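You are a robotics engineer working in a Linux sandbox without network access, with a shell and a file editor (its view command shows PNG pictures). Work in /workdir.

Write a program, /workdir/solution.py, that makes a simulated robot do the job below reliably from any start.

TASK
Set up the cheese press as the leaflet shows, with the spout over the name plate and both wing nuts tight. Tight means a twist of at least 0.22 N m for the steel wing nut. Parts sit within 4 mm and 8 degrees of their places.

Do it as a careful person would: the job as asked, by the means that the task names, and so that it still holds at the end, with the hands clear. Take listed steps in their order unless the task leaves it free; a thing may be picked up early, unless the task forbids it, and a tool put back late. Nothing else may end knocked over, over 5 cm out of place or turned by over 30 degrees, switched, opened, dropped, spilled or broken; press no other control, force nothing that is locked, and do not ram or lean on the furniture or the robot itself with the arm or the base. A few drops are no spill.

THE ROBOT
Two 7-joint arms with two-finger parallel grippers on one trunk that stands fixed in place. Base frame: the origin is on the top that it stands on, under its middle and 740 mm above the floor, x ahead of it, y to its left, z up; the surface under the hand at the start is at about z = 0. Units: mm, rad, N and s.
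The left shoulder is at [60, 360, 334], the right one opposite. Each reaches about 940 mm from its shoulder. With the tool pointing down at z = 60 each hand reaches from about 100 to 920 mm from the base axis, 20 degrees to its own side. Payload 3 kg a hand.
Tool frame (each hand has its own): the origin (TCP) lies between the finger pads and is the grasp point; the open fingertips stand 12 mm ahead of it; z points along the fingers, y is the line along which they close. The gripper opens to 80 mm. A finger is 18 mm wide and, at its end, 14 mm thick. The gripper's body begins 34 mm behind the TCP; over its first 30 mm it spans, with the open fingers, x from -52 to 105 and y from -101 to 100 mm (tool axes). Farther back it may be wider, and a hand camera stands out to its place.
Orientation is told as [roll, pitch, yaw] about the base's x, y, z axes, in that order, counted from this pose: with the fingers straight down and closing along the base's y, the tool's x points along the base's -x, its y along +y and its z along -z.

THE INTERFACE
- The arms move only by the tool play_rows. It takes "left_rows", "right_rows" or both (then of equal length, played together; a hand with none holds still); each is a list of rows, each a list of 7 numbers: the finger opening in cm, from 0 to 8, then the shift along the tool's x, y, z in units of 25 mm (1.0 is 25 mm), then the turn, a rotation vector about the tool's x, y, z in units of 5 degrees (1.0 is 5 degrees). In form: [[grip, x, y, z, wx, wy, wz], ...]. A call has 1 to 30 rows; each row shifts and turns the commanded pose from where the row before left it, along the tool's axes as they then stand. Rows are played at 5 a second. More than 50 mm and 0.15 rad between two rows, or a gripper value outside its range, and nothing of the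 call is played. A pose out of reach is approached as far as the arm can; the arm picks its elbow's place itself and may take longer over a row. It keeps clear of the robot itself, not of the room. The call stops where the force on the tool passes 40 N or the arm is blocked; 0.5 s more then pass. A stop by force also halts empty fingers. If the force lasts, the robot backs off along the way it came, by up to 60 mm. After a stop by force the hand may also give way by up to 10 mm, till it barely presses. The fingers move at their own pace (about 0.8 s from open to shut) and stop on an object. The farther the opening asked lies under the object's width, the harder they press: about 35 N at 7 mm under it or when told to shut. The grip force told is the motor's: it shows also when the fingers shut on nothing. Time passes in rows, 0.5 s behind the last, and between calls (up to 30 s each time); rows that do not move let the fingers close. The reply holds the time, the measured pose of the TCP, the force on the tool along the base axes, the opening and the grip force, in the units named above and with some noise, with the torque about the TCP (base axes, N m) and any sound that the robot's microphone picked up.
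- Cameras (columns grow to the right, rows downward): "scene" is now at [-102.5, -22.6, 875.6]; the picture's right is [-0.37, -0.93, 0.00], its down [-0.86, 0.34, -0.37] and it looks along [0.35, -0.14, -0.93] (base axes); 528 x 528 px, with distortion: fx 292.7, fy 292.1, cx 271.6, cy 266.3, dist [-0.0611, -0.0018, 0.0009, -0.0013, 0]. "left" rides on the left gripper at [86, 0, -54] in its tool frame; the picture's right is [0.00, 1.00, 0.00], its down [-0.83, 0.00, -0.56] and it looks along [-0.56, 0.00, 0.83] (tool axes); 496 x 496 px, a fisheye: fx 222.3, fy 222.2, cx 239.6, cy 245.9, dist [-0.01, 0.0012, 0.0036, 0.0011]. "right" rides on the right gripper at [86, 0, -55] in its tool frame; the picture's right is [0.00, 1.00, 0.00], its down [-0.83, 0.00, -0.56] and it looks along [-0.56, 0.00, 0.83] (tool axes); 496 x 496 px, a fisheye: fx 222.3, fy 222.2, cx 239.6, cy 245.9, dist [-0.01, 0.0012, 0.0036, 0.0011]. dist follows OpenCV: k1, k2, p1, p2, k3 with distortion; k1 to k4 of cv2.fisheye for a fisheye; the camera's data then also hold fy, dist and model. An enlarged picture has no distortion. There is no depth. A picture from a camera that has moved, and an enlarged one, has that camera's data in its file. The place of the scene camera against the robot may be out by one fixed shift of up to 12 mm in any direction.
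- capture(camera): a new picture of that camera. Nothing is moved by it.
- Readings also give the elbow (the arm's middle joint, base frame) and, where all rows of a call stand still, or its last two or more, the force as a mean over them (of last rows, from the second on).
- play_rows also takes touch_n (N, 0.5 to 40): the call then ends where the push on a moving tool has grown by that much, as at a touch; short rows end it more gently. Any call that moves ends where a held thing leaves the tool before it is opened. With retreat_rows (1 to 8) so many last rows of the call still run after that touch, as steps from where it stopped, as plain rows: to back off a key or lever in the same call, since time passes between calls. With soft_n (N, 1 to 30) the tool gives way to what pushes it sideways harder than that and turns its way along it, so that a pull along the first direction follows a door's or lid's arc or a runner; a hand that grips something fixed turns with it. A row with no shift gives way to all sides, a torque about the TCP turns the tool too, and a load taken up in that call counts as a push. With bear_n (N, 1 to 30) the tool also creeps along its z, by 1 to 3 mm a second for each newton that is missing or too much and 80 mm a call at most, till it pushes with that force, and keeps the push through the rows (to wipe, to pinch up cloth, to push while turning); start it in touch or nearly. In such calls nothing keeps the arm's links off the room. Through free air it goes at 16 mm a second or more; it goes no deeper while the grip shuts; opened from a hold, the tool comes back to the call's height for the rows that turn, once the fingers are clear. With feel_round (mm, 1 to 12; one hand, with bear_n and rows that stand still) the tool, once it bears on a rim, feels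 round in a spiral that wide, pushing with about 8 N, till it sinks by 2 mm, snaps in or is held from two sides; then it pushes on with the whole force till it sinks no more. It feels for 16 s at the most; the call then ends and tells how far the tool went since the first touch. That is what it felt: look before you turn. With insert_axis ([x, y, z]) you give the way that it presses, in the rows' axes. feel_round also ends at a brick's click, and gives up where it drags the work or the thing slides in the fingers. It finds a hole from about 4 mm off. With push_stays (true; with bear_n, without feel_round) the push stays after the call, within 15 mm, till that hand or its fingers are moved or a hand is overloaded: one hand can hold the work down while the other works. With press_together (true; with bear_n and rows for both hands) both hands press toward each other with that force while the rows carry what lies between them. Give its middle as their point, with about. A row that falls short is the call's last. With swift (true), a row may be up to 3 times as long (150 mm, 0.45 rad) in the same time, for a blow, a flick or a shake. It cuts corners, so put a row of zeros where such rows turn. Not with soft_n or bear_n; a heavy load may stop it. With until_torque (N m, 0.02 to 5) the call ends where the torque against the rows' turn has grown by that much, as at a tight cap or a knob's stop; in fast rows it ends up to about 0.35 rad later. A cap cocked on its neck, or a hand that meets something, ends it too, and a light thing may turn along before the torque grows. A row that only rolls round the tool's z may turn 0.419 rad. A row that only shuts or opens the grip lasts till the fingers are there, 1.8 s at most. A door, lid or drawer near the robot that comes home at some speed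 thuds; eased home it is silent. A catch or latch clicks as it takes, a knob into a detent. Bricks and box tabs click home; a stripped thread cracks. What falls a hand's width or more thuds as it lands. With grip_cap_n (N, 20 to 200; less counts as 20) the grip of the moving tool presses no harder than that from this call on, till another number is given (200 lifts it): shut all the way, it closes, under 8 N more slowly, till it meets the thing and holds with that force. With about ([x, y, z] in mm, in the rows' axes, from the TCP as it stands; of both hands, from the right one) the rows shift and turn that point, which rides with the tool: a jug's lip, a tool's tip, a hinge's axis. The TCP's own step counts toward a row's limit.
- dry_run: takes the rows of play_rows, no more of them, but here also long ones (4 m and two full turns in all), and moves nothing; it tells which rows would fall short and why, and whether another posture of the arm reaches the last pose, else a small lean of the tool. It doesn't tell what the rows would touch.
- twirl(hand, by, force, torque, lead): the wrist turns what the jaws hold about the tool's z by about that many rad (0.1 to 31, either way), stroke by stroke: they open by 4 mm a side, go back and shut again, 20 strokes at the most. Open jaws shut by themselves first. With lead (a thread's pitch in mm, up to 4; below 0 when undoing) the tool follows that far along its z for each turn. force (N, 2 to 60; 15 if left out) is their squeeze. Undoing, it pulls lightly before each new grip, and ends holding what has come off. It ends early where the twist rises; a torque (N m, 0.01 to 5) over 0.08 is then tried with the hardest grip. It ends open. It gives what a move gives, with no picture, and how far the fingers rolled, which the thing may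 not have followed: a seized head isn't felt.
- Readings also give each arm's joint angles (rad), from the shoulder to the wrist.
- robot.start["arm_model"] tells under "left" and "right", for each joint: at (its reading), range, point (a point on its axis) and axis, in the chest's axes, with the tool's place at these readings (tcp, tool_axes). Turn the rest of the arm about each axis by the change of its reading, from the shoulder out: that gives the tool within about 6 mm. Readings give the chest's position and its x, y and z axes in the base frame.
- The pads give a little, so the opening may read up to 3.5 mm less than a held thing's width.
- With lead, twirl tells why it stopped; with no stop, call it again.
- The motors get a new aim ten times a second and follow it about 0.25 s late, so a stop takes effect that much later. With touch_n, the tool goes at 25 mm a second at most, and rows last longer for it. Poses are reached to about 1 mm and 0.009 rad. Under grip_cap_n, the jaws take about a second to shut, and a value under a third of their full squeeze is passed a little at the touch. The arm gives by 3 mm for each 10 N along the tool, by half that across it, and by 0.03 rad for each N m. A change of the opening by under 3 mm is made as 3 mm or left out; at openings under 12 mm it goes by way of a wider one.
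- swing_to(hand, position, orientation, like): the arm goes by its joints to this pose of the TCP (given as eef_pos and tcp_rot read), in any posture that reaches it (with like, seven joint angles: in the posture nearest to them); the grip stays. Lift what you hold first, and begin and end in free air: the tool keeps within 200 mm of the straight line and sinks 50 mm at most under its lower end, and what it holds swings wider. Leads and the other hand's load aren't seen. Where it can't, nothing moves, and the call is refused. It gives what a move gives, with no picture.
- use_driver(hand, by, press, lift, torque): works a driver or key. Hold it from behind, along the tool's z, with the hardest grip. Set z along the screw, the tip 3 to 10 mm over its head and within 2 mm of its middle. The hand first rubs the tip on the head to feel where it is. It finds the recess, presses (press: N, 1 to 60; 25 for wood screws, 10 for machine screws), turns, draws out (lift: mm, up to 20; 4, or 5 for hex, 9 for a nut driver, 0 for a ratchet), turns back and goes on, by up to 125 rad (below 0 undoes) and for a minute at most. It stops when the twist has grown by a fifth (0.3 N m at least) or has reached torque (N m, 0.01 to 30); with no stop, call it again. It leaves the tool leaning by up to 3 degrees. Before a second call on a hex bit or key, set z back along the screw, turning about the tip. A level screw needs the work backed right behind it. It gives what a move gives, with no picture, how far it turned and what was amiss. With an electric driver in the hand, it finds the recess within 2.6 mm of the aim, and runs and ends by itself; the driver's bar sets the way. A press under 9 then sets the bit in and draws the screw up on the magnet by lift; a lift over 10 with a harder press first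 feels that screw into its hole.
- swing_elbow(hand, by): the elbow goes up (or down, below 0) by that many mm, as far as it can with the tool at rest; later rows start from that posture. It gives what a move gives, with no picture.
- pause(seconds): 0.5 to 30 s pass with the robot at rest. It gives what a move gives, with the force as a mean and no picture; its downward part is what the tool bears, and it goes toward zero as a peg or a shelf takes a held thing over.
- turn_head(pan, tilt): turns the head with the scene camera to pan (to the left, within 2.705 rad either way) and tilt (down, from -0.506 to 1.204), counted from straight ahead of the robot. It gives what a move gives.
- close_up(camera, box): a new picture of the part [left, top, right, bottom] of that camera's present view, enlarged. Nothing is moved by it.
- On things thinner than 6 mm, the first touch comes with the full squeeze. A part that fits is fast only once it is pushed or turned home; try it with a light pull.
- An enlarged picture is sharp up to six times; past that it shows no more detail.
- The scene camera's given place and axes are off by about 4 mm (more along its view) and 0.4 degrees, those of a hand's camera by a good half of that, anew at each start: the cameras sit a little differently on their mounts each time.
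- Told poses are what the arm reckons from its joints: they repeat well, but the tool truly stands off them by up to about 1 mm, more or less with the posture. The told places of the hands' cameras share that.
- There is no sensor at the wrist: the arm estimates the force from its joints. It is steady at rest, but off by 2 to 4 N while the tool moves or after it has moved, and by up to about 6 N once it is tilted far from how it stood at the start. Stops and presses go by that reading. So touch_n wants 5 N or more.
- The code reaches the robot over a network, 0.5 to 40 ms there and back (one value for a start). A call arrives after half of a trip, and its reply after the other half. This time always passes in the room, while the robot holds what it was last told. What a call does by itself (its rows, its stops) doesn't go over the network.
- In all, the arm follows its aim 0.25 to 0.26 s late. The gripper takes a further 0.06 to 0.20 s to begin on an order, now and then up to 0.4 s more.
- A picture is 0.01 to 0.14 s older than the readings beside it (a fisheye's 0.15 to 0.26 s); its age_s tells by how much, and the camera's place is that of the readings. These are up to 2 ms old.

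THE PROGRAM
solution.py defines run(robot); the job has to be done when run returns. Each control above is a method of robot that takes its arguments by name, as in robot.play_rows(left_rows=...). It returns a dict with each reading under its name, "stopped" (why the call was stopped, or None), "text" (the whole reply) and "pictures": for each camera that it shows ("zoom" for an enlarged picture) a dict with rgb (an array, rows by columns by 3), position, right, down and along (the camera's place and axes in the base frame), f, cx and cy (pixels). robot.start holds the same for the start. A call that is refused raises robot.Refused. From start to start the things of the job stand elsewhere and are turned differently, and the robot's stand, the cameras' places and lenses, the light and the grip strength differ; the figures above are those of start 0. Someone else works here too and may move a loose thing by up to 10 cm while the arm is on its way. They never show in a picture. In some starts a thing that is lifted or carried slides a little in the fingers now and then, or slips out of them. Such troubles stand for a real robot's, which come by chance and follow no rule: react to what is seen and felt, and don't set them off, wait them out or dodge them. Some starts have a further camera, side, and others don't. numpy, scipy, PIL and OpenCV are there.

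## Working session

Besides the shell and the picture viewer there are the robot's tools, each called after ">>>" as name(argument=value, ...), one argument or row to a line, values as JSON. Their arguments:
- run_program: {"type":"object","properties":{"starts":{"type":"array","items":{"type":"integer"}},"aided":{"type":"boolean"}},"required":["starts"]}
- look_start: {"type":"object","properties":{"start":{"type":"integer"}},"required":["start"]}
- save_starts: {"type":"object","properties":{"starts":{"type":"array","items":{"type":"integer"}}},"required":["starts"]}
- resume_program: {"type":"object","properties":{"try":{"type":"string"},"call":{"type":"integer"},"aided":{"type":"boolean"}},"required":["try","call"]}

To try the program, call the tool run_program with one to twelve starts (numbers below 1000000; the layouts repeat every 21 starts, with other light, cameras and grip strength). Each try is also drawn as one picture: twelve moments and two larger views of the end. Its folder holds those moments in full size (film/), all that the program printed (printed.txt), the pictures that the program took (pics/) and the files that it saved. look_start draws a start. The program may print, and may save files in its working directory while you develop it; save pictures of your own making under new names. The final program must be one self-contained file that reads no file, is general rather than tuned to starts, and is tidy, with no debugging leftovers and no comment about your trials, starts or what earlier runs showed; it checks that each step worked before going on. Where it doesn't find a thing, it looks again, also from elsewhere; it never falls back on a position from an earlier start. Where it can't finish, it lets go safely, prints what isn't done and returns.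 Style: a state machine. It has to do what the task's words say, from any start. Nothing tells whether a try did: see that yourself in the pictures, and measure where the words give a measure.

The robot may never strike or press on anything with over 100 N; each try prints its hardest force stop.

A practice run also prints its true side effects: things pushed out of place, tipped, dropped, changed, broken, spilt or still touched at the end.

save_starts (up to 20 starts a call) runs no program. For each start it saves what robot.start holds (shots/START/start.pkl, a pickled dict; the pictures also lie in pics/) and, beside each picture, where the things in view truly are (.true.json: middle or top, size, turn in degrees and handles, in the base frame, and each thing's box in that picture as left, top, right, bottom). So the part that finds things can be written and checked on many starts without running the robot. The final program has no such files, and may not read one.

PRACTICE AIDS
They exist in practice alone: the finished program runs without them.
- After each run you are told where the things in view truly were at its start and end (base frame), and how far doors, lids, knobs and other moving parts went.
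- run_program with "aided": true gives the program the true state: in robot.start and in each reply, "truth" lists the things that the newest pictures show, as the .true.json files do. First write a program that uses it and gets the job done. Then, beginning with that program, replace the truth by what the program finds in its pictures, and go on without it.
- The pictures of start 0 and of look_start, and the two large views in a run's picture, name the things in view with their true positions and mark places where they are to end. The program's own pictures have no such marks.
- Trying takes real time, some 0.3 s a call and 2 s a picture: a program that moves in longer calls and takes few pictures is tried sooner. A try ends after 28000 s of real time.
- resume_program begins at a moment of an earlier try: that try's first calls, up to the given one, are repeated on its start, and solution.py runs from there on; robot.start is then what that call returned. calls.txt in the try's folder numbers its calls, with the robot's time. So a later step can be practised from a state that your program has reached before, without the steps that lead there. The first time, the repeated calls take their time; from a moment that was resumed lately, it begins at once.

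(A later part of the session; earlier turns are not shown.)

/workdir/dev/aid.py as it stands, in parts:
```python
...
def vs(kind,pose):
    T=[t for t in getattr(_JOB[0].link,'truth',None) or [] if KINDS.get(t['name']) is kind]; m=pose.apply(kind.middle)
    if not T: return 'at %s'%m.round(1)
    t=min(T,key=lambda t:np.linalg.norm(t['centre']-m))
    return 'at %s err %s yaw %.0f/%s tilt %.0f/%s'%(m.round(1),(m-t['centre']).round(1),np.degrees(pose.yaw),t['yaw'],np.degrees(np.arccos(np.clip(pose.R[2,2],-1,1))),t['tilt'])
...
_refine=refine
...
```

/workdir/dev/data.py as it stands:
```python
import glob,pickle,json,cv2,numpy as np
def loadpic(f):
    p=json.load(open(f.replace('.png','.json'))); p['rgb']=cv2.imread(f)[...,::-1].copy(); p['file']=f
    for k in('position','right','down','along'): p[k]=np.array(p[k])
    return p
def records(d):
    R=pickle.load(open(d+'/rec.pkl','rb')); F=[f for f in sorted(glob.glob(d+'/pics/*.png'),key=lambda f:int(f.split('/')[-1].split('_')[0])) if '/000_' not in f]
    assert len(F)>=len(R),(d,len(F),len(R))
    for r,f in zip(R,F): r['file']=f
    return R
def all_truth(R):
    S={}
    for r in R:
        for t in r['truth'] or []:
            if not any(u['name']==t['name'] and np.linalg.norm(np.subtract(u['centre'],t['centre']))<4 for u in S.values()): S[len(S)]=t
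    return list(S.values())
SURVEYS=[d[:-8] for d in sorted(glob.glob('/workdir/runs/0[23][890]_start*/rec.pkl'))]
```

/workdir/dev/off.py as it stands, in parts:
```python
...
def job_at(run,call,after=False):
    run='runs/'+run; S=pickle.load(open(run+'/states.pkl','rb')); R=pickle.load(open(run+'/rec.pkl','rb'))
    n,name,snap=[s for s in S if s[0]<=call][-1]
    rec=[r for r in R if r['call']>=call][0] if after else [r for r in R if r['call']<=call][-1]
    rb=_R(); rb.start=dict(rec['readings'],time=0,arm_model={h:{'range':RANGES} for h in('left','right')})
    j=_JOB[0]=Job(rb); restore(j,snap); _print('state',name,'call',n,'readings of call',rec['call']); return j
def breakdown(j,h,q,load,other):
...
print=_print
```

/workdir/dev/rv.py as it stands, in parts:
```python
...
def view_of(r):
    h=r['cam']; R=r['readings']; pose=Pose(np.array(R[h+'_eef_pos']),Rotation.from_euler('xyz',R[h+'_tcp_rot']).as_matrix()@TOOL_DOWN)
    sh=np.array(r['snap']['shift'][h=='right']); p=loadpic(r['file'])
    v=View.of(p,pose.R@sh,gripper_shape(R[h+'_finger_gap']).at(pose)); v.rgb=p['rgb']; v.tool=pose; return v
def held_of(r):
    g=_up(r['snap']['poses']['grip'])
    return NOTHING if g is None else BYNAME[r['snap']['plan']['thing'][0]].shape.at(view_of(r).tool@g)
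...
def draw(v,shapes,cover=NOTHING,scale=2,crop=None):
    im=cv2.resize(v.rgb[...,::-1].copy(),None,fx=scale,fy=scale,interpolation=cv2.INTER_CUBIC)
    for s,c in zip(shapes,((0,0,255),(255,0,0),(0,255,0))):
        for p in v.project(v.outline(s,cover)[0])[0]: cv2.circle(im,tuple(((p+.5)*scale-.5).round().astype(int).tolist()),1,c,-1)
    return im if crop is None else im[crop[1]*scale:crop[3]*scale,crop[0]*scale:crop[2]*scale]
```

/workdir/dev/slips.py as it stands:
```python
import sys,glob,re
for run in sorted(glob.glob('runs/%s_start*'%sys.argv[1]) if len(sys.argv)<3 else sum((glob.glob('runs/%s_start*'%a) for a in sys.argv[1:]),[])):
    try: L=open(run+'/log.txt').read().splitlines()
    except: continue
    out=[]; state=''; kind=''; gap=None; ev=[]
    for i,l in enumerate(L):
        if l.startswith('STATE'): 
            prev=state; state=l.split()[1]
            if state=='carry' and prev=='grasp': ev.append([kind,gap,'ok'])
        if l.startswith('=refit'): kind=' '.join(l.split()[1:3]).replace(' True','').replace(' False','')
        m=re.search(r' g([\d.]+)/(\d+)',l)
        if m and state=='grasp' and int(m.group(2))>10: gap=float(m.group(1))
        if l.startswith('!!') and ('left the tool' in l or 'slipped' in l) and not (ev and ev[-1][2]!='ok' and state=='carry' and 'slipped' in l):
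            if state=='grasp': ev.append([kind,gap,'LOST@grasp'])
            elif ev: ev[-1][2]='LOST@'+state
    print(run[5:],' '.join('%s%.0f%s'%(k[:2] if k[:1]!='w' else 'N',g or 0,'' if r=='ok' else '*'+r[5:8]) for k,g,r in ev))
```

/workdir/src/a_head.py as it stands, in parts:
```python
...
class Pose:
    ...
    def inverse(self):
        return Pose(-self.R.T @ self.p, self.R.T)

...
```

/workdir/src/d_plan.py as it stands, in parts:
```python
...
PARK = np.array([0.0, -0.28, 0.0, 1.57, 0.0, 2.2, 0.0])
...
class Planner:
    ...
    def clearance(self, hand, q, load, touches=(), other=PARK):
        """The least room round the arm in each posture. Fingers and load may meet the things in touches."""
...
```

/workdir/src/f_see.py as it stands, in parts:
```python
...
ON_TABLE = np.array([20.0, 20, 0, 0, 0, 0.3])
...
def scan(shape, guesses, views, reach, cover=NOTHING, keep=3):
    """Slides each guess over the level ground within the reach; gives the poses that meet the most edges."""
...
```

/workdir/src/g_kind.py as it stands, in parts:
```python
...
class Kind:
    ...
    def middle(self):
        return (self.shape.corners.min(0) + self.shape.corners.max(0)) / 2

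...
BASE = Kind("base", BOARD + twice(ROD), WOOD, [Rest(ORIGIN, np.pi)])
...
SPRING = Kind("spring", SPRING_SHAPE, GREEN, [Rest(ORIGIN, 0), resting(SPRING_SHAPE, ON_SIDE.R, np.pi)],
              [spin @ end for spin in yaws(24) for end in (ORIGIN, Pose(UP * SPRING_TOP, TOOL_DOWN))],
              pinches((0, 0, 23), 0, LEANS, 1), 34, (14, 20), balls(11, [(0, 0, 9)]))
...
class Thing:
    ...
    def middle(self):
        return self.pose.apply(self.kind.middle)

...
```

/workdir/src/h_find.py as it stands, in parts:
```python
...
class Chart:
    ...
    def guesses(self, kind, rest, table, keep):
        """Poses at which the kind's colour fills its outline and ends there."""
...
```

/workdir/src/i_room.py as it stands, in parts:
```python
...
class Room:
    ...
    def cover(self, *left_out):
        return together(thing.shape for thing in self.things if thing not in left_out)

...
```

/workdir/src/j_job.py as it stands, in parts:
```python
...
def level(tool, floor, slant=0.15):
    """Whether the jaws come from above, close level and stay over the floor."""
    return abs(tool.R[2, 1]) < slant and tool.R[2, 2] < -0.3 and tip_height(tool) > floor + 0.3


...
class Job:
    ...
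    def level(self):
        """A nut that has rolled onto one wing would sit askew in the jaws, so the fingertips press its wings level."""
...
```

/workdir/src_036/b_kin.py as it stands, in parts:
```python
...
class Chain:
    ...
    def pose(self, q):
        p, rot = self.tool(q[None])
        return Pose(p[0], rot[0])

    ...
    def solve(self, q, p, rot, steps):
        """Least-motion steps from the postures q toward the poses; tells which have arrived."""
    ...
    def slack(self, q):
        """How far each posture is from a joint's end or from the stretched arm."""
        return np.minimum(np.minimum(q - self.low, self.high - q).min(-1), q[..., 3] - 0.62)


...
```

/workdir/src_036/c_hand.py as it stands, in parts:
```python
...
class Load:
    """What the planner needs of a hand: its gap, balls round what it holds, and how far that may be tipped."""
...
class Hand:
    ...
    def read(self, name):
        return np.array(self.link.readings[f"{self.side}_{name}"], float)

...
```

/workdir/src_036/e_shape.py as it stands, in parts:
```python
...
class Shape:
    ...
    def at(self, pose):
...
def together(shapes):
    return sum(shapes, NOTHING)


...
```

```bash
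cd /workdir; sed -n '368,395p' runs/037_start101/log.txt | cut -c1-165; echo; for d in runs/03[567]_start*; do awk -v d=$d '/^=let_in beam/{print d, $0; print prev2; print prev} {prev2=prev; prev=$0}' $d/log.txt | head -3 | sed 's/ {.*//; s/.* p\[/p[/; s/ r\[[^]]*\]//' | tr '\n' ' ' | cut -c6-220; echo; done
```

```text
  #258 play_ r t261.5 p[385.3, 126.4, 250.6] r[-0.004, 0.304, 1.751] F[-1.8, 1.4, -2.8] T[-0.26, -0.01, 0.06] g34.1/34    
  #259 play_ r t262.2 p[385.4, 126.6, 242.4] r[-0.003, 0.305, 1.75] F[-3.5, 0.6, -2.5] T[-0.16, -0.23, 0.28] g34.1/34    
  #260 play_ r t262.9 p[386.2, 127.2, 240.9] r[-0.003, 0.305, 1.75] F[-3.5, -0.1, -2.4] T[-0.07, -0.16, 0.22] g34.1/34    
  #261 play_ r t263.6 p[386.1, 127.1, 242.0] r[-0.002, 0.307, 1.75] F[-3.3, -1.1, -2.3] T[-0.01, -0.14, 0.16] g34.1/34    
  #262 play_ r t265.2 p[386.3, 127.1, 236.1] r[-0.004, 0.305, 1.751] F[-0.2, 0.4, -1.0] T[0.03, 0.09, 0.05] g34.1/34 {'touch_n': 6.0} ["stopped in row 5 (right hand)
  #263 play_ r t265.9 p[386.2, 127.0, 237.0] r[-0.002, 0.318, 1.752] F[-1.1, 0.4, -1.2] T[-0.07, 0.01, 0.06] g34.1/34    
  #264 play_ r t267.5 p[385.9, 127.1, 233.6] r[0.005, 0.31, 1.752] F[-1.6, -1.0, -0.9] T[0.13, -0.15, 0.04] g34.1/35 {'touch_n': 6.0} ["stopped in row 5 (right hand)
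  #265 play_ r t268.2 p[385.9, 127.0, 234.9] r[0.005, 0.319, 1.752] F[-1.3, 1.1, -0.9] T[-0.09, -0.08, -0.03] g34.1/34    
  #266 play_ r t269.4 p[386.3, 127.1, 233.7] r[0.006, 0.318, 1.754] F[-1.9, 0.7, -1.4] T[-0.08, -0.19, 0.14] g34.1/34 {'touch_n': 6.0} ["stopped in row 3 (right hand
=let_in beam False foot 217.4
  #267 play_ r t270.1 p[385.4, 126.4, 242.3] r[0.005, 0.319, 1.754] F[-2.3, 1.0, -3.2] T[-0.19, -0.26, 0.0] g34.1/34    
  #268 play_ r t270.8 p[385.5, 126.3, 242.2] r[-0.005, 0.312, 1.752] F[-1.8, 1.1, -2.2] T[-0.2, -0.21, 0.02] g34.1/34    
  #269 play_ r t271.8 p[385.5, 126.5, 249.5] r[-0.003, 0.312, 1.752] F[-0.8, 0.0, -3.1] T[-0.13, -0.2, 0.02] g34.1/35    
  #271 pic 83 {'camera': 'right'}
=grip beam [0.7, 0.7, 0.5, 0.66, 0.63, 0.65, 0.72, 0.64] [-48.5  -1.1   0.8] at [378.4 171.7 245.1] err [ 1.4  0.7 -0.9] yaw 100/100.0 tilt 1/1
  #272 pic 84 {'camera': 'right', 'box': [216, 200, 266, 250]}
  #273 pic 85 {'camera': 'right', 'box': [215, 387, 265, 437]}
   locate m0.00 n0 moved [0. 0. 0.] 0.0deg
  #274 play_ r t273.6 p[385.7, 124.9, 251.1] r[-0.003, 0.331, 1.761] F[-2.9, 2.5, -3.4] T[-0.38, -0.38, 0.11] g34.1/34    
  #275 play_ r t274.3 p[385.9, 124.8, 242.4] r[-0.003, 0.331, 1.761] F[-1.0, 0.0, -1.3] T[-0.01, -0.19, 0.01] g34.1/34    
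  #276 play_ r t275.0 p[385.8, 124.7, 242.5] r[-0.003, 0.331, 1.761] F[-1.0, 0.1, -1.5] T[-0.01, -0.2, 0.0] g34.1/33    
  #277 play_ r t275.8 p[387.3, 124.9, 241.9] r[-0.004, 0.333, 1.752] F[-3.9, -0.4, -0.5] T[-0.05, -0.41, 0.09] g34.1/34    
  #278 play_ r t277.7 p[387.5, 124.9, 230.1] r[-0.003, 0.321, 1.752] F[-2.1, 3.7, 1.5] T[-0.13, -0.18, 0.1] g34.1/34 {'touch_n': 6.0}   
  #279 play_ r t279.1 p[386.7, 125.3, 221.1] r[-0.005, 0.325, 1.751] F[-2.3, -0.6, 3.1] T[-0.03, -0.17, 0.06] g34.1/34 {'touch_n': 14.0} ["stopped in row 4 (right ha
  #280 play_ r t279.8 p[386.8, 125.0, 222.4] r[-0.005, 0.325, 1.751] F[-2.2, 1.3, -0.5] T[-0.22, -0.2, 0.06] g34.1/34    
  #281 play_ r t280.9 p[386.7, 125.2, 220.9] r[-0.002, 0.325, 1.752] F[-3.3, 2.4, 2.4] T[-0.32, -0.23, 0.14] g34.1/34 {'touch_n': 14.0} ["stopped in row 3 (right han
=let_in beam False foot 204.7
  #282 play_ r t282.4 p[386.6, 124.5, 242.3] r[-0.002, 0.325, 1.752] F[-0.6, 1.4, -2.4] T[-0.29, -0.05, 0.09] g34.1/34    

035_start1 =let_in beam True foot 148.5 p[286.5, 91.4, 168.7] F[-4.6, -2.0, -2.6] T[0.0, -0.19, 0.05] g33.6/44     p[287.0, 91.1, 166.4] F[-1.3, -0.7, -1.1] T[-0.03, 0.03, 0.06] g33.6/44 

035_start10 =let_in beam False foot 185.5 p[351.1, -178.9, 203.0] F[0.3, -1.0, 0.6] T[0.04, -0.5, 0.07] g33.7/43 p[350.6, -179.5, 203.7] F[3.6, -2.6, -1.5] T[0.12, -0.42, 0.19] g33.7/43     

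035_start11 =let_in beam True foot 147.9 p[243.8, -14.7, 169.1] F[-0.6, 0.4, 0.8] T[0.19, -0.01, 0.07] g33.7/34 p[243.9, -14.7, 165.4] F[-1.2, 1.5, 4.9] T[0.25, 0.14, 0.02] g33.7/33 


035_start13 =let_in beam False foot 182.3 p[331.3, -71.7, 201.5] F[-1.1, 3.7, -4.1] T[0.14, 0.06, 0.12] g33.6/31     p[331.3, -71.6, 200.4] F[-1.5, -0.3, -0.5] T[0.09, -0.21, -0.12] g33.6/30 

035_start2 =let_in beam True foot 148.5 p[322.9, -90.1, 165.8] F[-0.5, -1.2, -0.1] T[-0.1, -0.09, 0.01] g34.0/28     p[323.2, -89.8, 164.1] F[-1.8, -0.8, 1.3] T[-0.18, -0.27, -0.02] g34.0/29 

035_start3 =let_in beam True foot 147.3 p[365.8, 194.7, 169.5] F[-1.8, -0.7, 0.6] T[0.1, -0.29, -0.05] g34.0/30 p[365.7, 194.7, 164.3] F[-0.4, 0.2, 1.0] T[0.15, -0.03, -0.1] g34.0/30 

035_start4 =let_in beam True foot 148.4 p[326.6, -154.6, 167.1] F[0.0, -1.7, -2.1] T[0.26, -0.04, 0.04] g33.8/31     p[326.7, -154.4, 166.0] F[0.4, -1.1, -0.3] T[0.11, 0.07, 0.07] g33.8/31 

035_start5 =let_in beam True foot 147.8 p[368.3, 265.4, 165.7] F[0.3, -0.7, -2.1] T[0.1, -0.02, 0.06] g34.0/31  ['stops so far: 1, the hardest at 40 N']   p[368.4, 265.5, 164.5] F[-0.5, -1.9, 2.0] T[0.04, -0.1, 0.12


035_start8 =let_in beam True foot 147.7 p[283.3, -99.1, 169.4] F[1.4, 1.8, -1.3] T[-0.19, 0.27, 0.21] g34.0/44 p[283.3, -99.1, 164.5] F[1.0, 0.9, 2.8] T[-0.25, 0.36, 0.19] g34.0/44 

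035_start9 =let_in beam True foot 148.3 p[350.6, -222.9, 166.0] F[-1.6, -0.1, 0.6] T[0.02, -0.15, 0.06] g34.0/42     p[350.5, -223.0, 165.2] F[-0.2, -0.4, 4.6] T[-0.06, -0.29, 0.03] g34.0/42 

036_start65 =let_in beam True foot 148.3 p[323.6, -89.9, 170.4] F[-0.5, -0.9, -0.4] T[0.18, -0.07, -0.13] g34.1/38 p[323.7, -89.9, 165.3] F[-1.6, -1.5, 3.7] T[-0.15, -0.05, -0.08] g34.1/38 

036_start69 =let_in beam True foot 147.8 p[481.8, 424.6, 169.6] F[-0.5, 0.2, -0.3] T[-0.32, 0.07, -0.12] g34.0/35 p[481.7, 424.3, 164.4] F[-1.0, 1.0, 3.9] T[-0.02, 0.02, -0.14] g34.0/35 

036_start70 =let_in beam True foot 147.8 p[364.0, 10.7, 168.7] F[-2.9, -0.8, 0.0] T[0.19, -0.08, 0.42] g33.6/33 p[364.0, 11.0, 164.8] F[-1.9, -1.4, 3.9] T[0.16, -0.04, 0.27] g33.6/33 

036_start71 =let_in beam True foot 147.5 p[282.6, -100.0, 168.0] F[1.5, -2.4, -3.2] T[0.33, 0.03, 0.17] g34.0/29 p[282.8, -100.0, 164.0] F[0.8, -2.9, -1.5] T[0.41, 0.07, 0.28] g34.0/28 

036_start74 =let_in beam True foot 148.2 p[242.7, -14.1, 166.4] F[-0.7, -3.8, -3.3] T[-0.09, 0.0, 0.16] g33.6/33     p[242.2, -14.1, 165.5] F[-0.7, -2.7, -0.5] T[-0.08, 0.0, 0.08] g33.6/34 

036_start75 =let_in beam True foot 147.1 p[371.2, 245.8, 168.4] F[0.5, 0.3, -1.7] T[0.0, 0.14, 0.07] g34.1/31 p[371.5, 245.9, 163.9] F[1.0, 1.8, -0.2] T[-0.11, 0.34, 0.09] g34.1/31 

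036_start77 =let_in beam True foot 147.4 p[335.3, 161.3, 169.3] F[-0.4, -0.3, 0.5] T[0.1, 0.14, 0.03] g34.0/31 p[335.3, 161.4, 164.3] F[-1.0, 0.4, 1.3] T[0.17, -0.05, 0.0] g34.0/32 

036_start78 =let_in beam True foot 147.4 p[386.4, 275.2, 170.1] F[0.4, -0.9, -0.3] T[0.11, -0.06, -0.09] g33.9/34 p[386.4, 275.2, 164.5] F[-0.3, 0.6, 2.1] T[-0.16, -0.04, -0.03] g33.9/34 

036_start79 =let_in beam True foot 147.9 p[350.3, 181.4, 164.9] F[0.3, 0.4, 1.4] T[-0.01, 0.05, -0.08] g34.1/34     p[350.4, 181.9, 164.2] F[-0.5, -0.2, 3.6] T[-0.22, 0.09, 0.02] g34.1/34 

036_start80 =let_in beam True foot 146.3 p[386.8, 126.4, 169.3] F[0.4, 1.2, -1.1] T[-0.23, -0.08, 0.01] g34.1/41 p[386.7, 126.3, 164.0] F[-0.5, 0.2, -0.4] T[-0.16, -0.04, 0.0] g34.1/41 

036_start81 =let_in beam True foot 147.9 p[188.5, -178.1, 170.7] F[-1.0, -2.0, -1.0] T[0.2, -0.06, -0.07] g33.7/40 p[188.2, -178.2, 165.6] F[0.0, -2.1, -0.3] T[0.07, 0.05, -0.01] g33.7/40 

036_start82 =let_in beam True foot 147.0 p[262.3, 35.7, 171.7] F[1.3, -0.5, 1.9] T[0.0, 0.27, 0.2] g33.8/34 p[261.9, 35.7, 165.5] F[0.5, 0.0, 1.3] T[0.02, 0.22, 0.15] g33.8/34 

037_start101 =let_in beam False foot 217.4 p[385.9, 127.0, 234.9] F[-1.3, 1.1, -0.9] T[-0.09, -0.08, -0.03] g34.1/34     p[386.3, 127.1, 233.7] F[-1.9, 0.7, -1.4] T[-0.08, -0.19, 0.14] g34.1/34 

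037_start102 =let_in beam True foot 147.0 p[233.5, -177.9, 169.4] F[-0.5, -1.6, -2.0] T[-0.01, -0.3, 0.17] g33.8/38 p[233.6, -178.2, 164.5] F[0.3, 0.2, 2.9] T[-0.12, -0.3, 0.16] g33.8/38 

037_start103 =let_in beam True foot 149.4 p[261.4, 36.1, 166.7] F[1.2, 0.4, 0.5] T[0.01, 0.0, 0.1] g33.6/42     p[262.3, 36.1, 166.2] F[-0.5, 0.1, 0.5] T[0.04, -0.15, 0.17] g33.6/42 

037_start84 =let_in beam True foot 147.7 p[310.6, -94.6, 168.8] F[-1.5, -0.2, -0.9] T[0.13, -0.02, -0.13] g34.0/36 p[310.7, -94.4, 164.1] F[-0.9, 0.1, 0.8] T[-0.23, 0.05, -0.04] g34.0/36 

037_start85 =let_in beam True foot 148.1 p[287.1, 91.8, 167.3] F[0.7, -0.5, 1.5] T[0.17, 0.05, 0.12] g33.6/30     p[286.0, 92.0, 166.4] F[0.9, -1.9, 4.9] T[0.14, 0.42, 0.09] g33.6/30 

037_start86 =let_in beam True foot 148.1 p[322.2, -91.6, 165.8] F[-0.2, 0.8, -1.7] T[-0.16, -0.05, 0.18] g34.0/31     p[322.3, -90.5, 164.8] F[-0.9, 1.2, 1.6] T[-0.1, -0.15, 0.25] g34.0/31 

037_start87 =let_in beam False foot 219.1 p[361.5, 187.1, 236.8] F[-2.0, -0.8, 0.4] T[0.14, -0.05, -0.07] g34.0/42     p[361.8, 186.7, 236.0] F[-2.0, -1.1, 2.8] T[0.32, 0.06, 0.01] g34.0/42 

037_start88 =let_in beam True foot 147.6 p[324.4, -154.2, 169.4] F[-0.7, -1.0, 0.2] T[0.14, -0.1, 0.2] g33.5/40 p[324.8, -154.2, 165.0] F[-0.6, -0.9, 3.6] T[0.06, -0.01, 0.07] g33.5/41 

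037_start92 =let_in beam True foot 147.6 p[283.2, -99.4, 169.5] F[-1.4, -2.5, -1.5] T[0.09, -0.12, -0.07] g34.0/34 p[282.8, -99.6, 164.8] F[-1.7, -1.9, 1.3] T[-0.16, 0.01, -0.02] g34.0/34 

037_start95 =let_in beam True foot 148.3 p[242.6, -14.9, 166.7] F[1.9, -1.1, -1.4] T[0.24, 0.29, 0.07] g33.5/29     p[241.8, -15.2, 165.4] F[0.5, -1.3, 1.9] T[0.28, 0.19, 0.02] g33.5/30 

037_start97 =let_in beam True foot 148.1 p[330.8, -70.4, 169.6] F[-0.1, 1.1, -1.6] T[0.0, -0.06, 0.04] g33.5/34 p[330.4, -70.4, 165.8] F[0.3, 0.7, 1.0] T[-0.09, 0.04, 0.04] g33.5/34 

037_start99 =let_in beam True foot 147.9 p[376.3, 231.8, 168.9] F[-0.2, 0.0, 1.5] T[0.3, 0.14, 0.13] g33.8/35 p[376.5, 231.8, 164.9] F[-0.4, -1.1, 4.6] T[0.27, -0.03, 0.12] g33.8/35 
```

```bash
cd /workdir; cat > /tmp/s97.py <<'E'
exec(open('/workdir/dev/off.py').read())
import collections
j=job_at('037_start97',494)
t=[t for t in j.room.loose if t.kind is SPRING][0]; print([(x.kind.name,x.middle.round(0)) for x in j.room.loose], j.room.base.pose.p, np.array(j.room.clutter).round(0))
for h in j.hands:
    ch=h.chain; res=[]
    for g in SPRING.grasps:
        for spin in SPRING.spins:
            tool=t.pose@spin@g.pose
            if not level(tool,0): continue
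            q,ix=ch.guesses(tool.p[None],tool.R[None]); q,ok=ch.solve(q,tool.p[None][ix],tool.R[None][ix],20); ok&=ch.slack(q)>0.04
            q=q[ok]
            if len(q):
                c=j.planner.clearance(h,q,Load(34.),(t,'table')); k=c.argmax(); res.append((c[k],tool,q[k]))
    res.sort(key=lambda r:-r[0]); print(h.side,len(res))
    for c,tool,q in res[:8]: print(round(c,1),'z',tool.R[:,2],'x',tool.R[:,0],q,breakdown(j,h,q,Load(34.),PARK))
E
python3 /tmp/s97.py; grep -n 'spring' runs/037_start97/log.txt | head -30 | cut -c1-170; ls runs/037_start97 runs/037_start97/film
```

```text
state recover call 494 readings of call 494
[('spring', array([ 109., -457.,   16.])), ('wing nut', array([ 338., -475.,    8.])), ('wing nut', array([ 239., -318.,    8.]))] [285.41 -70.11   0.  ] [[ 568.  497.    1.   60.   47.   12.    0.  175.    0.]
 [ 706.  344.    2.  112.   62.   12.    0.  175.    0.]
 [ 642. -765.    1.   46.   81.   12.    0.  175.    0.]]
left 88
-58.5 z [-0.82 -0.47 -0.32] x [-0.27 -0.16  0.95] [1.3  1.43 0.03 0.78 1.43 1.16 1.  ] {'rs9': (7.5, 41), 'rs11': (-58.5, 12), 'rs12': (-24.4, 13), 'table': (-11.5, 32), 'trunk': 430.7, 'fore': 43.0, 'mate': (56.3, 36, 3), 'spring': (6.0, 41), 'rods': (9.7, -13)}
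-62.3 z [-0.67 -0.67 -0.32] x [-0.22 -0.22  0.95] [1.33 1.24 0.06 1.12 1.7  0.91 0.82] {'rs9': (-9.5, 20), 'rs10': (-3.9, 27), 'rs11': (-62.3, 10), 'rs12': (-25.0, 31), 'table': (-11.5, 32), 'trunk': 422.9, 'fore': 51.5, 'mate': (47.8, 36, 3), 'spring': (6.0, 41)}
-64.4 z [-0.73 -0.42 -0.54] x [-0.47 -0.27  0.84] [1.33 1.33 0.04 0.88 1.19 1.   1.12] {'rs9': (8.3, 41), 'rs10': (16.8, 27), 'rs11': (-64.4, 27), 'rs12': (-42.5, 13), 'table': (5.9, 32), 'trunk': 429.8, 'fore': 37.3, 'mate': (26.3, -8, 3), 'spring': (6.1, 41)}
-64.4 z [-0.73 -0.42 -0.54] x [ 0.47  0.27 -0.84] [ 1.33  1.33  0.04  0.88  1.19  1.   -2.02] {'rs9': (8.3, 45), 'rs10': (16.8, 14), 'rs11': (-64.4, 14), 'rs12': (-42.5, 1), 'table': (-39.7, 36), 'trunk': 429.8, 'fore': 37.3, 'mate': (26.3, -8, 3), 'spring': (6.1, 45)}
-65.7 z [-0.82 -0.47 -0.32] x [ 0.27  0.16 -0.95] [ 1.3   1.43  0.03  0.78  1.43  1.16 -2.14] {'rs9': (7.5, 45), 'rs11': (-58.5, 0), 'rs12': (-24.4, 1), 'table': (-65.7, 36), 'trunk': 430.7, 'fore': 43.0, 'mate': (70.4, -8, 3), 'spring': (6.0, 45), 'rods': (9.7, -13)}
-65.7 z [-0.67 -0.67 -0.32] x [ 0.22  0.22 -0.95] [ 1.33  1.24  0.06  1.12  1.7   0.91 -2.33] {'rs9': (-9.5, 21), 'rs10': (-3.9, 14), 'rs11': (-62.3, 0), 'rs12': (-25.0, 30), 'table': (-65.7, 36), 'trunk': 422.9, 'fore': 51.5, 'mate': (51.0, -7, 3), 'spring': (6.0, 45)}
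-67.9 z [-0.08 -0.29 -0.96] x [-0.25 -0.92  0.3 ] [ 1.    1.41  0.89  1.02 -1.04  0.81 -3.13] {'rs9': (-3.0, 40), 'rs10': (-49.4, 12), 'rs11': (-67.3, 13), 'rs12': (-59.7, 11), 'table': (55.4, 32), 'trunk': 413.7, 'fore': 51.9, 'mate': (-38.1, -8, 3), 'spring': (5.8, 42)}
-67.9 z [-0.08 -0.29 -0.96] x [ 0.25  0.92 -0.3 ] [ 1.01  1.41  0.88  1.02 -1.02  0.8   0.01] {'rs9': (-3.0, 46), 'rs10': (-49.4, 0), 'rs11': (-67.3, 1), 'rs12': (-59.7, 1), 'table': (44.2, 36), 'trunk': 413.8, 'fore': 51.8, 'mate': (-38.3, -8, 3), 'spring': (5.8, 47)}
right 179
0.3 z [-0.42  0.73 -0.54] x [-0.27  0.47  0.84] [-1.07  0.37 -0.    2.85 -0.03  0.92  0.  ] {'rs9': (12.9, 46), 'rs11': (4.3, 36), 'rs12': (0.3, 36), 'table': (5.9, 32), 'trunk': 46.7, 'fore': 51.4, 'mate': (493.7, -25, 5), 'spring': (6.1, 41)}
0.1 z [-0.22  0.81 -0.54] x [-0.14  0.52  0.84] [-1.23  0.37  0.01  2.85  0.09  0.92 -0.  ] {'rs9': (6.7, 46), 'rs11': (4.1, 46), 'rs12': (0.1, 36), 'table': (5.9, 32), 'trunk': 46.5, 'fore': 51.1, 'mate': (505.8, -25, 5), 'spring': (6.1, 41)}
-0.2 z [-0.6   0.6  -0.54] x [-0.38  0.38  0.84] [-0.91  0.37 -0.02  2.86 -0.15  0.91  0.01] {'rs9': (19.2, 46), 'rs11': (1.3, 41), 'rs12': (-0.2, 36), 'table': (5.9, 32), 'trunk': 46.2, 'fore': 51.7, 'mate': (482.4, -25, 5), 'spring': (6.1, 41)}
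-2.2 z [ 0.    0.84 -0.54] x [0.   0.54 0.84] [-1.39  0.37  0.03  2.87  0.22  0.91 -0.01] {'rs9': (1.2, 46), 'rs11': (-2.2, 46), 'rs12': (-0.8, 36), 'table': (5.9, 34), 'trunk': 45.7, 'fore': 50.7, 'mate': (518.4, -25, 5), 'spring': (6.1, 41)}
-4.9 z [-0.73  0.42 -0.54] x [-0.47  0.27  0.84] [-0.75  0.36 -0.03  2.88 -0.27  0.9   0.02] {'rs11': (-4.9, 41), 'rs12': (-1.4, 36), 'table': (5.9, 32), 'trunk': 45.1, 'fore': 52.2, 'mate': (472.2, -25, 5), 'spring': (6.1, 41)}
-5.3 z [-0.26  0.45 -0.85] x [ 0.43 -0.74 -0.52] [-0.78  0.63 -0.36  2.64 -2.79 -0.49 -0.45] {'rs9': (12.5, 40), 'rs11': (-1.3, 32), 'rs12': (-5.3, 32), 'table': (14.5, 36), 'trunk': 67.7, 'fore': 33.4, 'mate': (474.0, -25, 5), 'spring': (6.0, 45)}
-6.3 z [-0.14  0.5  -0.85] x [ 0.22 -0.82 -0.52] [-0.97  0.62 -0.33  2.65 -2.72 -0.49 -0.42] {'rs9': (6.3, 40), 'rs11': (-2.3, 34), 'rs12': (-6.3, 34), 'table': (14.5, 36), 'trunk': 66.8, 'fore': 34.2, 'mate': (486.7, -25, 5), 'spring': (6.0, 45)}
-7.0 z [-0.37  0.37 -0.85] x [ 0.6  -0.6  -0.52] [-1.16  0.62  0.33  2.66  2.67 -0.49  0.43] {'rs9': (18.7, 40), 'rs11': (-3.0, 32), 'rs12': (-7.0, 32), 'table': (14.5, 36), 'trunk': 66.1, 'fore': 69.7, 'mate': (500.5, -25, 5), 'spring': (6.0, 45)}
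37:=found spring 0.88 at [ 448.1 -110.5   16. ] err [0.1 1.5 0. ] yaw 0/137.0 tilt 0/0
38:=found spring 0.84 at [ 108.7 -457.1   16. ] err [-2.3  2.9  0. ] yaw 0/96.0 tilt 0/0
299:=found spring 0.87 at [ 448.1 -110.6   16. ] err [0.1 1.4 0. ] yaw 0/137.0 tilt 0/0
300:=found spring 0.83 at [ 108.6 -457.    16. ] err [-2.4  3.   0. ] yaw 0/96.0 tilt 0/0
439:=plan spring left cost 4.5 (0.8 1.5) press grasp [ 7.  0. 27.] lean 0.55 [0.74 0.64 0.01 1.71 0.5  1.16 0.72] [1.12 0.06 0.   2.11 0.31 1.45 0.51]
450:=refit spring True m0.93 n110 at [ 448.6 -112.3   16. ] err [ 0.6 -0.3  0. ] yaw 15/137.0 tilt 0/0
456:=refit spring True m0.93 n106 at [ 448.7 -112.2   16. ] err [ 0.7 -0.2  0. ] yaw 15/137.0 tilt 0/0
469:=grip spring [0.92, 0.93, 0.48, 0.58, 0.57, 0.43, 0.88, 0.68, 0.74] [-8.5  0.2 26.1] at [ 449.2 -112.   105.6] err [ 1.2  0.  -0.4] yaw 15/137.0 tilt 0/0
476:=grip spring [0.93, 0.52, 0.68, 0.54, 0.5, 0.86, 0.71, 0.77] [-8.5  0.2 26.1] at [198.3 -71.9 271. ] err [ 0.3  0.1 -0. ] yaw -28/93.0 tilt 0/0
483:=grip spring [0.93, 0.51, 0.67, 0.54, 0.38, 0.89, 0.65, 0.77] [-8.5  0.2 26.1] at [156.8 -53.6 249.7] err [ 0.8 -0.6 -0.3] yaw -28/93.0 tilt 0/0
488:=grip spring [0.93, 0.53, 0.63, 0.6, 0.54, 0.88, 0.73, 0.76] [-8.5  0.2 26.1] at [212.1 -83.8 249.9] err [ 1.1  0.2 -0.1] yaw -28/93.0 tilt 0/0
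496:=let_in spring True foot 172.3
505:=refit spring True m0.90 n108 at [197.4 -75.  186. ] err [ 0.4 -0.  -0. ] yaw -28/93.0 tilt 0/0
509:!! choose: no arm can move the spring
538:=found spring 0.87 at [198.3 -72.1 186. ] err [ 1.3  2.9 -0. ] yaw -29/93.0 tilt 0/0
539:=found spring 0.82 at [ 108.5 -456.9   16. ] err [-2.5  3.1  0. ] yaw 0/96.0 tilt 0/0
546:!! choose: no arm can move the spring
573:=found spring 0.87 at [198.3 -72.1 186. ] err [ 1.3  2.9 -0. ] yaw -29/93.0 tilt 0/0
574:=found spring 0.82 at [ 108.6 -456.9   16. ] err [-2.4  3.1  0. ] yaw 0/96.0 tilt 0/0
581:!! choose: no arm can move the spring
608:=found spring 0.87 at [198.3 -72.1 186. ] err [ 1.3  2.9 -0. ] yaw -29/93.0 tilt 0/0
609:=found spring 0.83 at [ 108.6 -457.    16. ] err [-2.4  3.   0. ] yaw 0/96.0 tilt 0/0
616:!! choose: no arm can move the spring
643:=found spring 0.87 at [198.3 -72.1 186. ] err [ 1.3  2.9 -0. ] yaw -29/93.0 tilt 0/0
644:=found spring 0.81 at [ 108.7 -456.9   16. ] err [-2.3  3.1  0. ] yaw 0/96.0 tilt 0/0
651:!! choose: no arm can move the spring
678:=found spring 0.87 at [198.3 -72.  186. ] err [ 1.3  3.  -0. ] yaw -29/93.0 tilt 0/0
679:=found spring 0.81 at [ 108.6 -456.9   16. ] err [-2.4  3.1  0. ] yaw 0/96.0 tilt 0/0
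686:!! choose: no arm can move the spring
713:=found spring 0.87 at [198.3 -71.7 186. ] err [ 1.3  3.3 -0. ] yaw -29/93.0 tilt 0/0
runs/037_start97:
calls.txt
film
film.png
log.txt
pics
printed.txt
rec.pkl
solution.py
states.pkl

runs/037_start97/film:
00_0s.png
01_32s.png
02_60s.png
03_84s.png
04_111s.png
05_140s.png
06_188s.png
07_243s.png
08_305s.png
09_378s.png
10_497s.png
11_582s.png
```

```bash
cd /workdir; for b in 035 036 037; do python3 dev/slips.py $b | cut -c1-200 | head -30; done; grep -h '^=press\|locate' runs/037_start84/log.txt runs/037_start87/log.txt | grep -B1 '^=press' | grep -A1 'moved \[ *-\?[1-9][0-9]\|moved \[[-0-9. ]* -\?[1-9][0-9]\.' | head -20
```

```text
035_start1 dr3 cu4 fo23 pu42*gra pu41 be34 sp17 sp17 N41 N41
035_start10 dr3 cu4 fo23 pu41 be34 sp17 sp17 N41 N41
035_start11 dr3 cu3 fo23 pu42 be34 sp17 sp18 N41
035_start12 
035_start13 dr3 cu4 fo23 pu41 be34 sp17 sp16 N41 N15
035_start2 dr3 cu4 fo23 pu42*gra pu42 be34 sp18 sp17 N41
035_start3 dr3 cu4 fo23 pu42 be34 sp17 sp18 N15 N40 N15 N40
035_start4 dr3*car dr5 cu3 fo23 pu0*gra pu42 be34 sp17 sp17 N41 N41 N40*sea N40
035_start5 dr3 dr5 dr3 cu3 fo23 pu42 be34 sp17 sp17 N41*gra N41 N41
035_start6 
035_start8 dr3 cu4 fo23 pu42 be34 sp17 sp17 N40
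035_start9 dr3 cu4*car cu5 fo23 pu42 be34 sp17 sp18 N41 N41
036_start65 dr3 cu3 fo23 pu41 be34 sp18*car sp18 sp18 N41 N41*car N40*sea
036_start69 dr5 cu3 fo23 pu41 be34 sp18 sp17 N41 N41
036_start70 dr3 cu4 fo0*gra fo23 pu42 be34 sp18 sp18 N41 N41
036_start71 dr3 cu4 fo23*car fo23 pu42 be34 sp18 sp18 N41*car N16 N40*car N41 N40*car N40 N41*car
036_start74 dr4 cu3 fo23 pu41 be34 sp17 sp18 N41 N16
036_start75 dr3 cu0*gra cu3 fo23 pu42 be34 sp16 sp0*gra sp16 N41 N41 N41
036_start77 dr4 cu3 fo23 pu42 be34 sp17 sp17 N41 N41
036_start78 dr3 dr5 cu4 fo23 pu42 be34 sp17 sp0*gra
036_start79 dr5 cu3 fo23 pu41 be34 be34 sp18 sp17 N41 N41
036_start80 dr3 dr3 dr3 dr3 dr5 dr3 dr3 cu4 fo23 pu42 be34 sp17 sp0*gra sp17 N41 N41
036_start81 dr3 cu4 fo23 pu42 be34 sp17 sp17 N41 N41
036_start82 dr3 cu3 fo23 pu42 be34 be34 sp18 sp18 N41 N41 N14 N40*sea
037_start101 dr4 cu4 fo23 pu41 be34 be34 be34 sp17 sp18 N41 N41 N41 N41 N41 N40*sea
037_start102 dr3 cu4 fo23 pu42 be34*car be34 sp17 sp17 N41 N41
037_start103 dr3 cu4 fo23 pu42 be34 sp18 sp18 N41 N14 N40
037_start84 dr3 cu3 fo23 pu42 be34 sp16 sp18 N41 N41
037_start85 dr3*sea cu4 fo23 pu42 be34 sp17 sp18 N41 N41 N41 N41 N40*car N40
037_start86 dr3 cu4 fo23 pu41 be34 sp18 sp0*gra sp18 N41 N41*car N41 N41 N4*gra N41
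037_start87 dr5 cu5 fo23 pu42 be34 be34 be34 be34 be34
037_start88 dr4 cu3 fo23 pu42 be34 sp16 sp17 N41 N41
037_start92 dr4*car dr4 cu4 fo23 pu41 be34 sp18 sp18 N41 N41 N41 N40*car N41
037_start95 dr3 cu4 fo23 pu41 be34 sp17 sp18 N41 N15 N41
037_start97 dr3 cu5 fo23 pu41 be34 sp17
037_start99 dr3 dr5 cu4 fo23 pu42 be34 sp17 sp17 N41 N41
   locate m0.57 n121 moved [12.6 -2.9  0. ] 4.2deg
=press True at [325.5 -96.  111.1] err [14.5 -2.   1.1] yaw -89/-93.0 tilt 0/0
--
   locate m0.35 n78 moved [ 19.8 -71.2   0. ] -140.5deg
=press True at [367.1 194.6 111.1] err [ 1.1 -0.4  1.1] yaw -94/-93.0 tilt 0/0
--
   locate m0.87 n122 moved [ -2.2 -14.5  -0. ] -0.6deg
=press True at [364.9 179.7 111.1] err [ -1.1 -15.3   1.1] yaw -93/-93.0 tilt 0/0
--
   locate m0.86 n122 moved [ -2.1 -12.2   0. ] 0.1deg
=press True at [364.5 179.  111.1] err [ -1.5 -16.    1.1] yaw -93/-93.0 tilt 0/0
--
   locate m0.86 n116 moved [ -0.5 -12.2  -0. ] -0.2deg
=press True at [366.1 178.9 111.1] err [  0.1 -16.1   1.1] yaw -94/-93.0 tilt 0/0
--
   locate m0.85 n119 moved [ -0.5 -11.6   0. ] 0.1deg
=press True at [366.3 179.3 111.1] err [  0.3 -15.7   1.1] yaw -93/-93.0 tilt 0/0
--
   locate m0.86 n126 moved [ -2.1 -11.6   0. ] 0.1deg
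=press True at [364.7 179.1 111.1] err [ -1.3 -15.9   1.1] yaw -93/-93.0 tilt 0/0
```

```bash
cd /workdir; grep -n -B6 'err \[ -1.1 -15.3' runs/037_start87/log.txt | cut -c1-170 | head; grep -n -B6 'err \[14.5 -2. ' runs/037_start84/log.txt | cut -c1-170|head -8; cat dev/rv.py
```

```text
408-  #279 swing l t287.8 p[366.8, 193.1, 271.8] r[-0.003, 0.291, -1.621] F[-1.4, 0.1, -1.3] T[0.24, -0.15, -0.21] g34.0/42   qerr 0.01 [ 0.62 -0.45 -0.01  2.67 -0.28  1.
409-   cpu carry 0.2
410-STATE seat call 279 t288 placed 4 setbacks 0
411-  #281 pic 97 {'camera': 'left'}
412-=grip beam [0.77, 0.66, 0.58, 0.78, 0.65, 0.58, 0.56, 0.45] [-4.6  0.4 16.2] at [367.3 193.3 266. ] err [ 0.3 -0.7 -1. ] yaw -93/87.0 tilt 0/0
413-   locate m0.87 n122 moved [ -2.2 -14.5  -0. ] -0.6deg
414:=press True at [364.9 179.7 111.1] err [ -1.1 -15.3   1.1] yaw -93/-93.0 tilt 0/0
709-   cpu carry 0.8
710-STATE seat call 509 t490 placed 7 setbacks 1
711-  #511 pic 175 {'camera': 'right'}
712-  #512 pic 176 {'camera': 'right', 'box': [184, 253, 301, 370]}
713-=grip wing nut [0.8, 0.27, 0.77, 0.27, 0.28, 0.78, 0.79, 0.78, 0.44, 0.66, 0.57, 0.39] [15.6 -0.8  4.9] at [318.2  -5.  267.7] err [ 0.2  1.  -1.3] yaw 86/-94.0 tilt 
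714-   locate m0.57 n121 moved [12.6 -2.9  0. ] 4.2deg
715:=press True at [325.5 -96.  111.1] err [14.5 -2.   1.1] yaw -89/-93.0 tilt 0/0
# recorded views of whole runs
import sys,glob,os,pickle; sys.path[:0]=['/workdir','/workdir/dev']; os.chdir('/workdir')
for _f in sorted(glob.glob('/workdir/src/*.py'))+['dev/aid.py']: exec(compile(open(_f).read(),_f,'exec'))
log=lambda *a:None
from data import loadpic,records
def view_of(r):
    h=r['cam']; R=r['readings']; pose=Pose(np.array(R[h+'_eef_pos']),Rotation.from_euler('xyz',R[h+'_tcp_rot']).as_matrix()@TOOL_DOWN)
    sh=np.array(r['snap']['shift'][h=='right']); p=loadpic(r['file'])
    v=View.of(p,pose.R@sh,gripper_shape(R[h+'_finger_gap']).at(pose)); v.rgb=p['rgb']; v.tool=pose; return v
def held_of(r):
    g=_up(r['snap']['poses']['grip'])
    return NOTHING if g is None else BYNAME[r['snap']['plan']['thing'][0]].shape.at(view_of(r).tool@g)
def true_of(r,name):
    T=[t for t in r['truth'] or [] if KINDS.get(t['name']) is BYNAME[name]]; return T
def draw(v,shapes,cover=NOTHING,scale=2,crop=None):
    im=cv2.resize(v.rgb[...,::-1].copy(),None,fx=scale,fy=scale,interpolation=cv2.INTER_CUBIC)
    for s,c in zip(shapes,((0,0,255),(255,0,0),(0,255,0))):
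        for p in v.project(v.outline(s,cover)[0])[0]: cv2.circle(im,tuple(((p+.5)*scale-.5).round().astype(int).tolist()),1,c,-1)
    return im if crop is None else im[crop[1]*scale:crop[3]*scale,crop[0]*scale:crop[2]*scale]
```

```bash
cd /workdir; cat > /tmp/p87.py <<'E'
exec(open('/workdir/dev/off.py').read())
ims=[]
for run,call in(('037_start87',281),('037_start84',511)):
    r=[r for r in records('runs/'+run) if r['call']==call][0]; j=job_at(run,call); room=j.room; v=view_of(r); held=held_of(r)
    pose=room.base.pose; whole=together(t.shape for t in room.press).at(pose.inverse()); cover=held+room.cover(*room.press)
    starts,pitch=scan(whole,[pose],[v],10,cover); print(pitch)
    fs=[_refine(whole,s,[v],ON_TABLE,1.5*pitch,cover=cover) for s in starts+[pose]]
    for s,f in zip(starts+[pose],fs): print(s.p-pose.p,'->',f.pose.p-pose.p,round(f.match,2),f.count)
    print(vs(BASE,pose) if 0 else '', [t['centre'] for t in r['truth'] if t['name']=='press base'],pose.p)
    ims.append(draw(v,[whole.at(fs[-1].pose),whole.at(max(fs[:-1],key=lambda f:f.match).pose)],cover,2))
cv2.imwrite('/tmp/a.png',np.hstack(ims))
E
python3 /tmp/p87.py
```

```text
state seat call 279 readings of call 281
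2.4024041890378056
[ -2.4  -12.01   0.  ] -> [ -2.23 -14.49  -0.  ] 0.87 121.5
[-2.4 -2.4  0. ] -> [-1.67 -3.38  0.  ] 0.82 125.5
[0. 0. 0.] -> [-1.63 -3.36  0.  ] 0.82 124.5
 [[366.0, 195.0, 110.0]] [367.08 194.2   -0.  ]
state seat call 509 readings of call 511
1.1111111111111112
[ 8.89 -3.33  0.  ] -> [12.78 -2.97 -0.  ] 0.57 121.0
[ 5.56 -2.22  0.  ] -> [12.56 -2.93  0.  ] 0.57 121.0
[0. 0. 0.] -> [13.82 -1.95 -0.  ] 0.52 124.5
 [[311.0, -94.0, 110.0]] [312.97 -93.12   0.  ]
```

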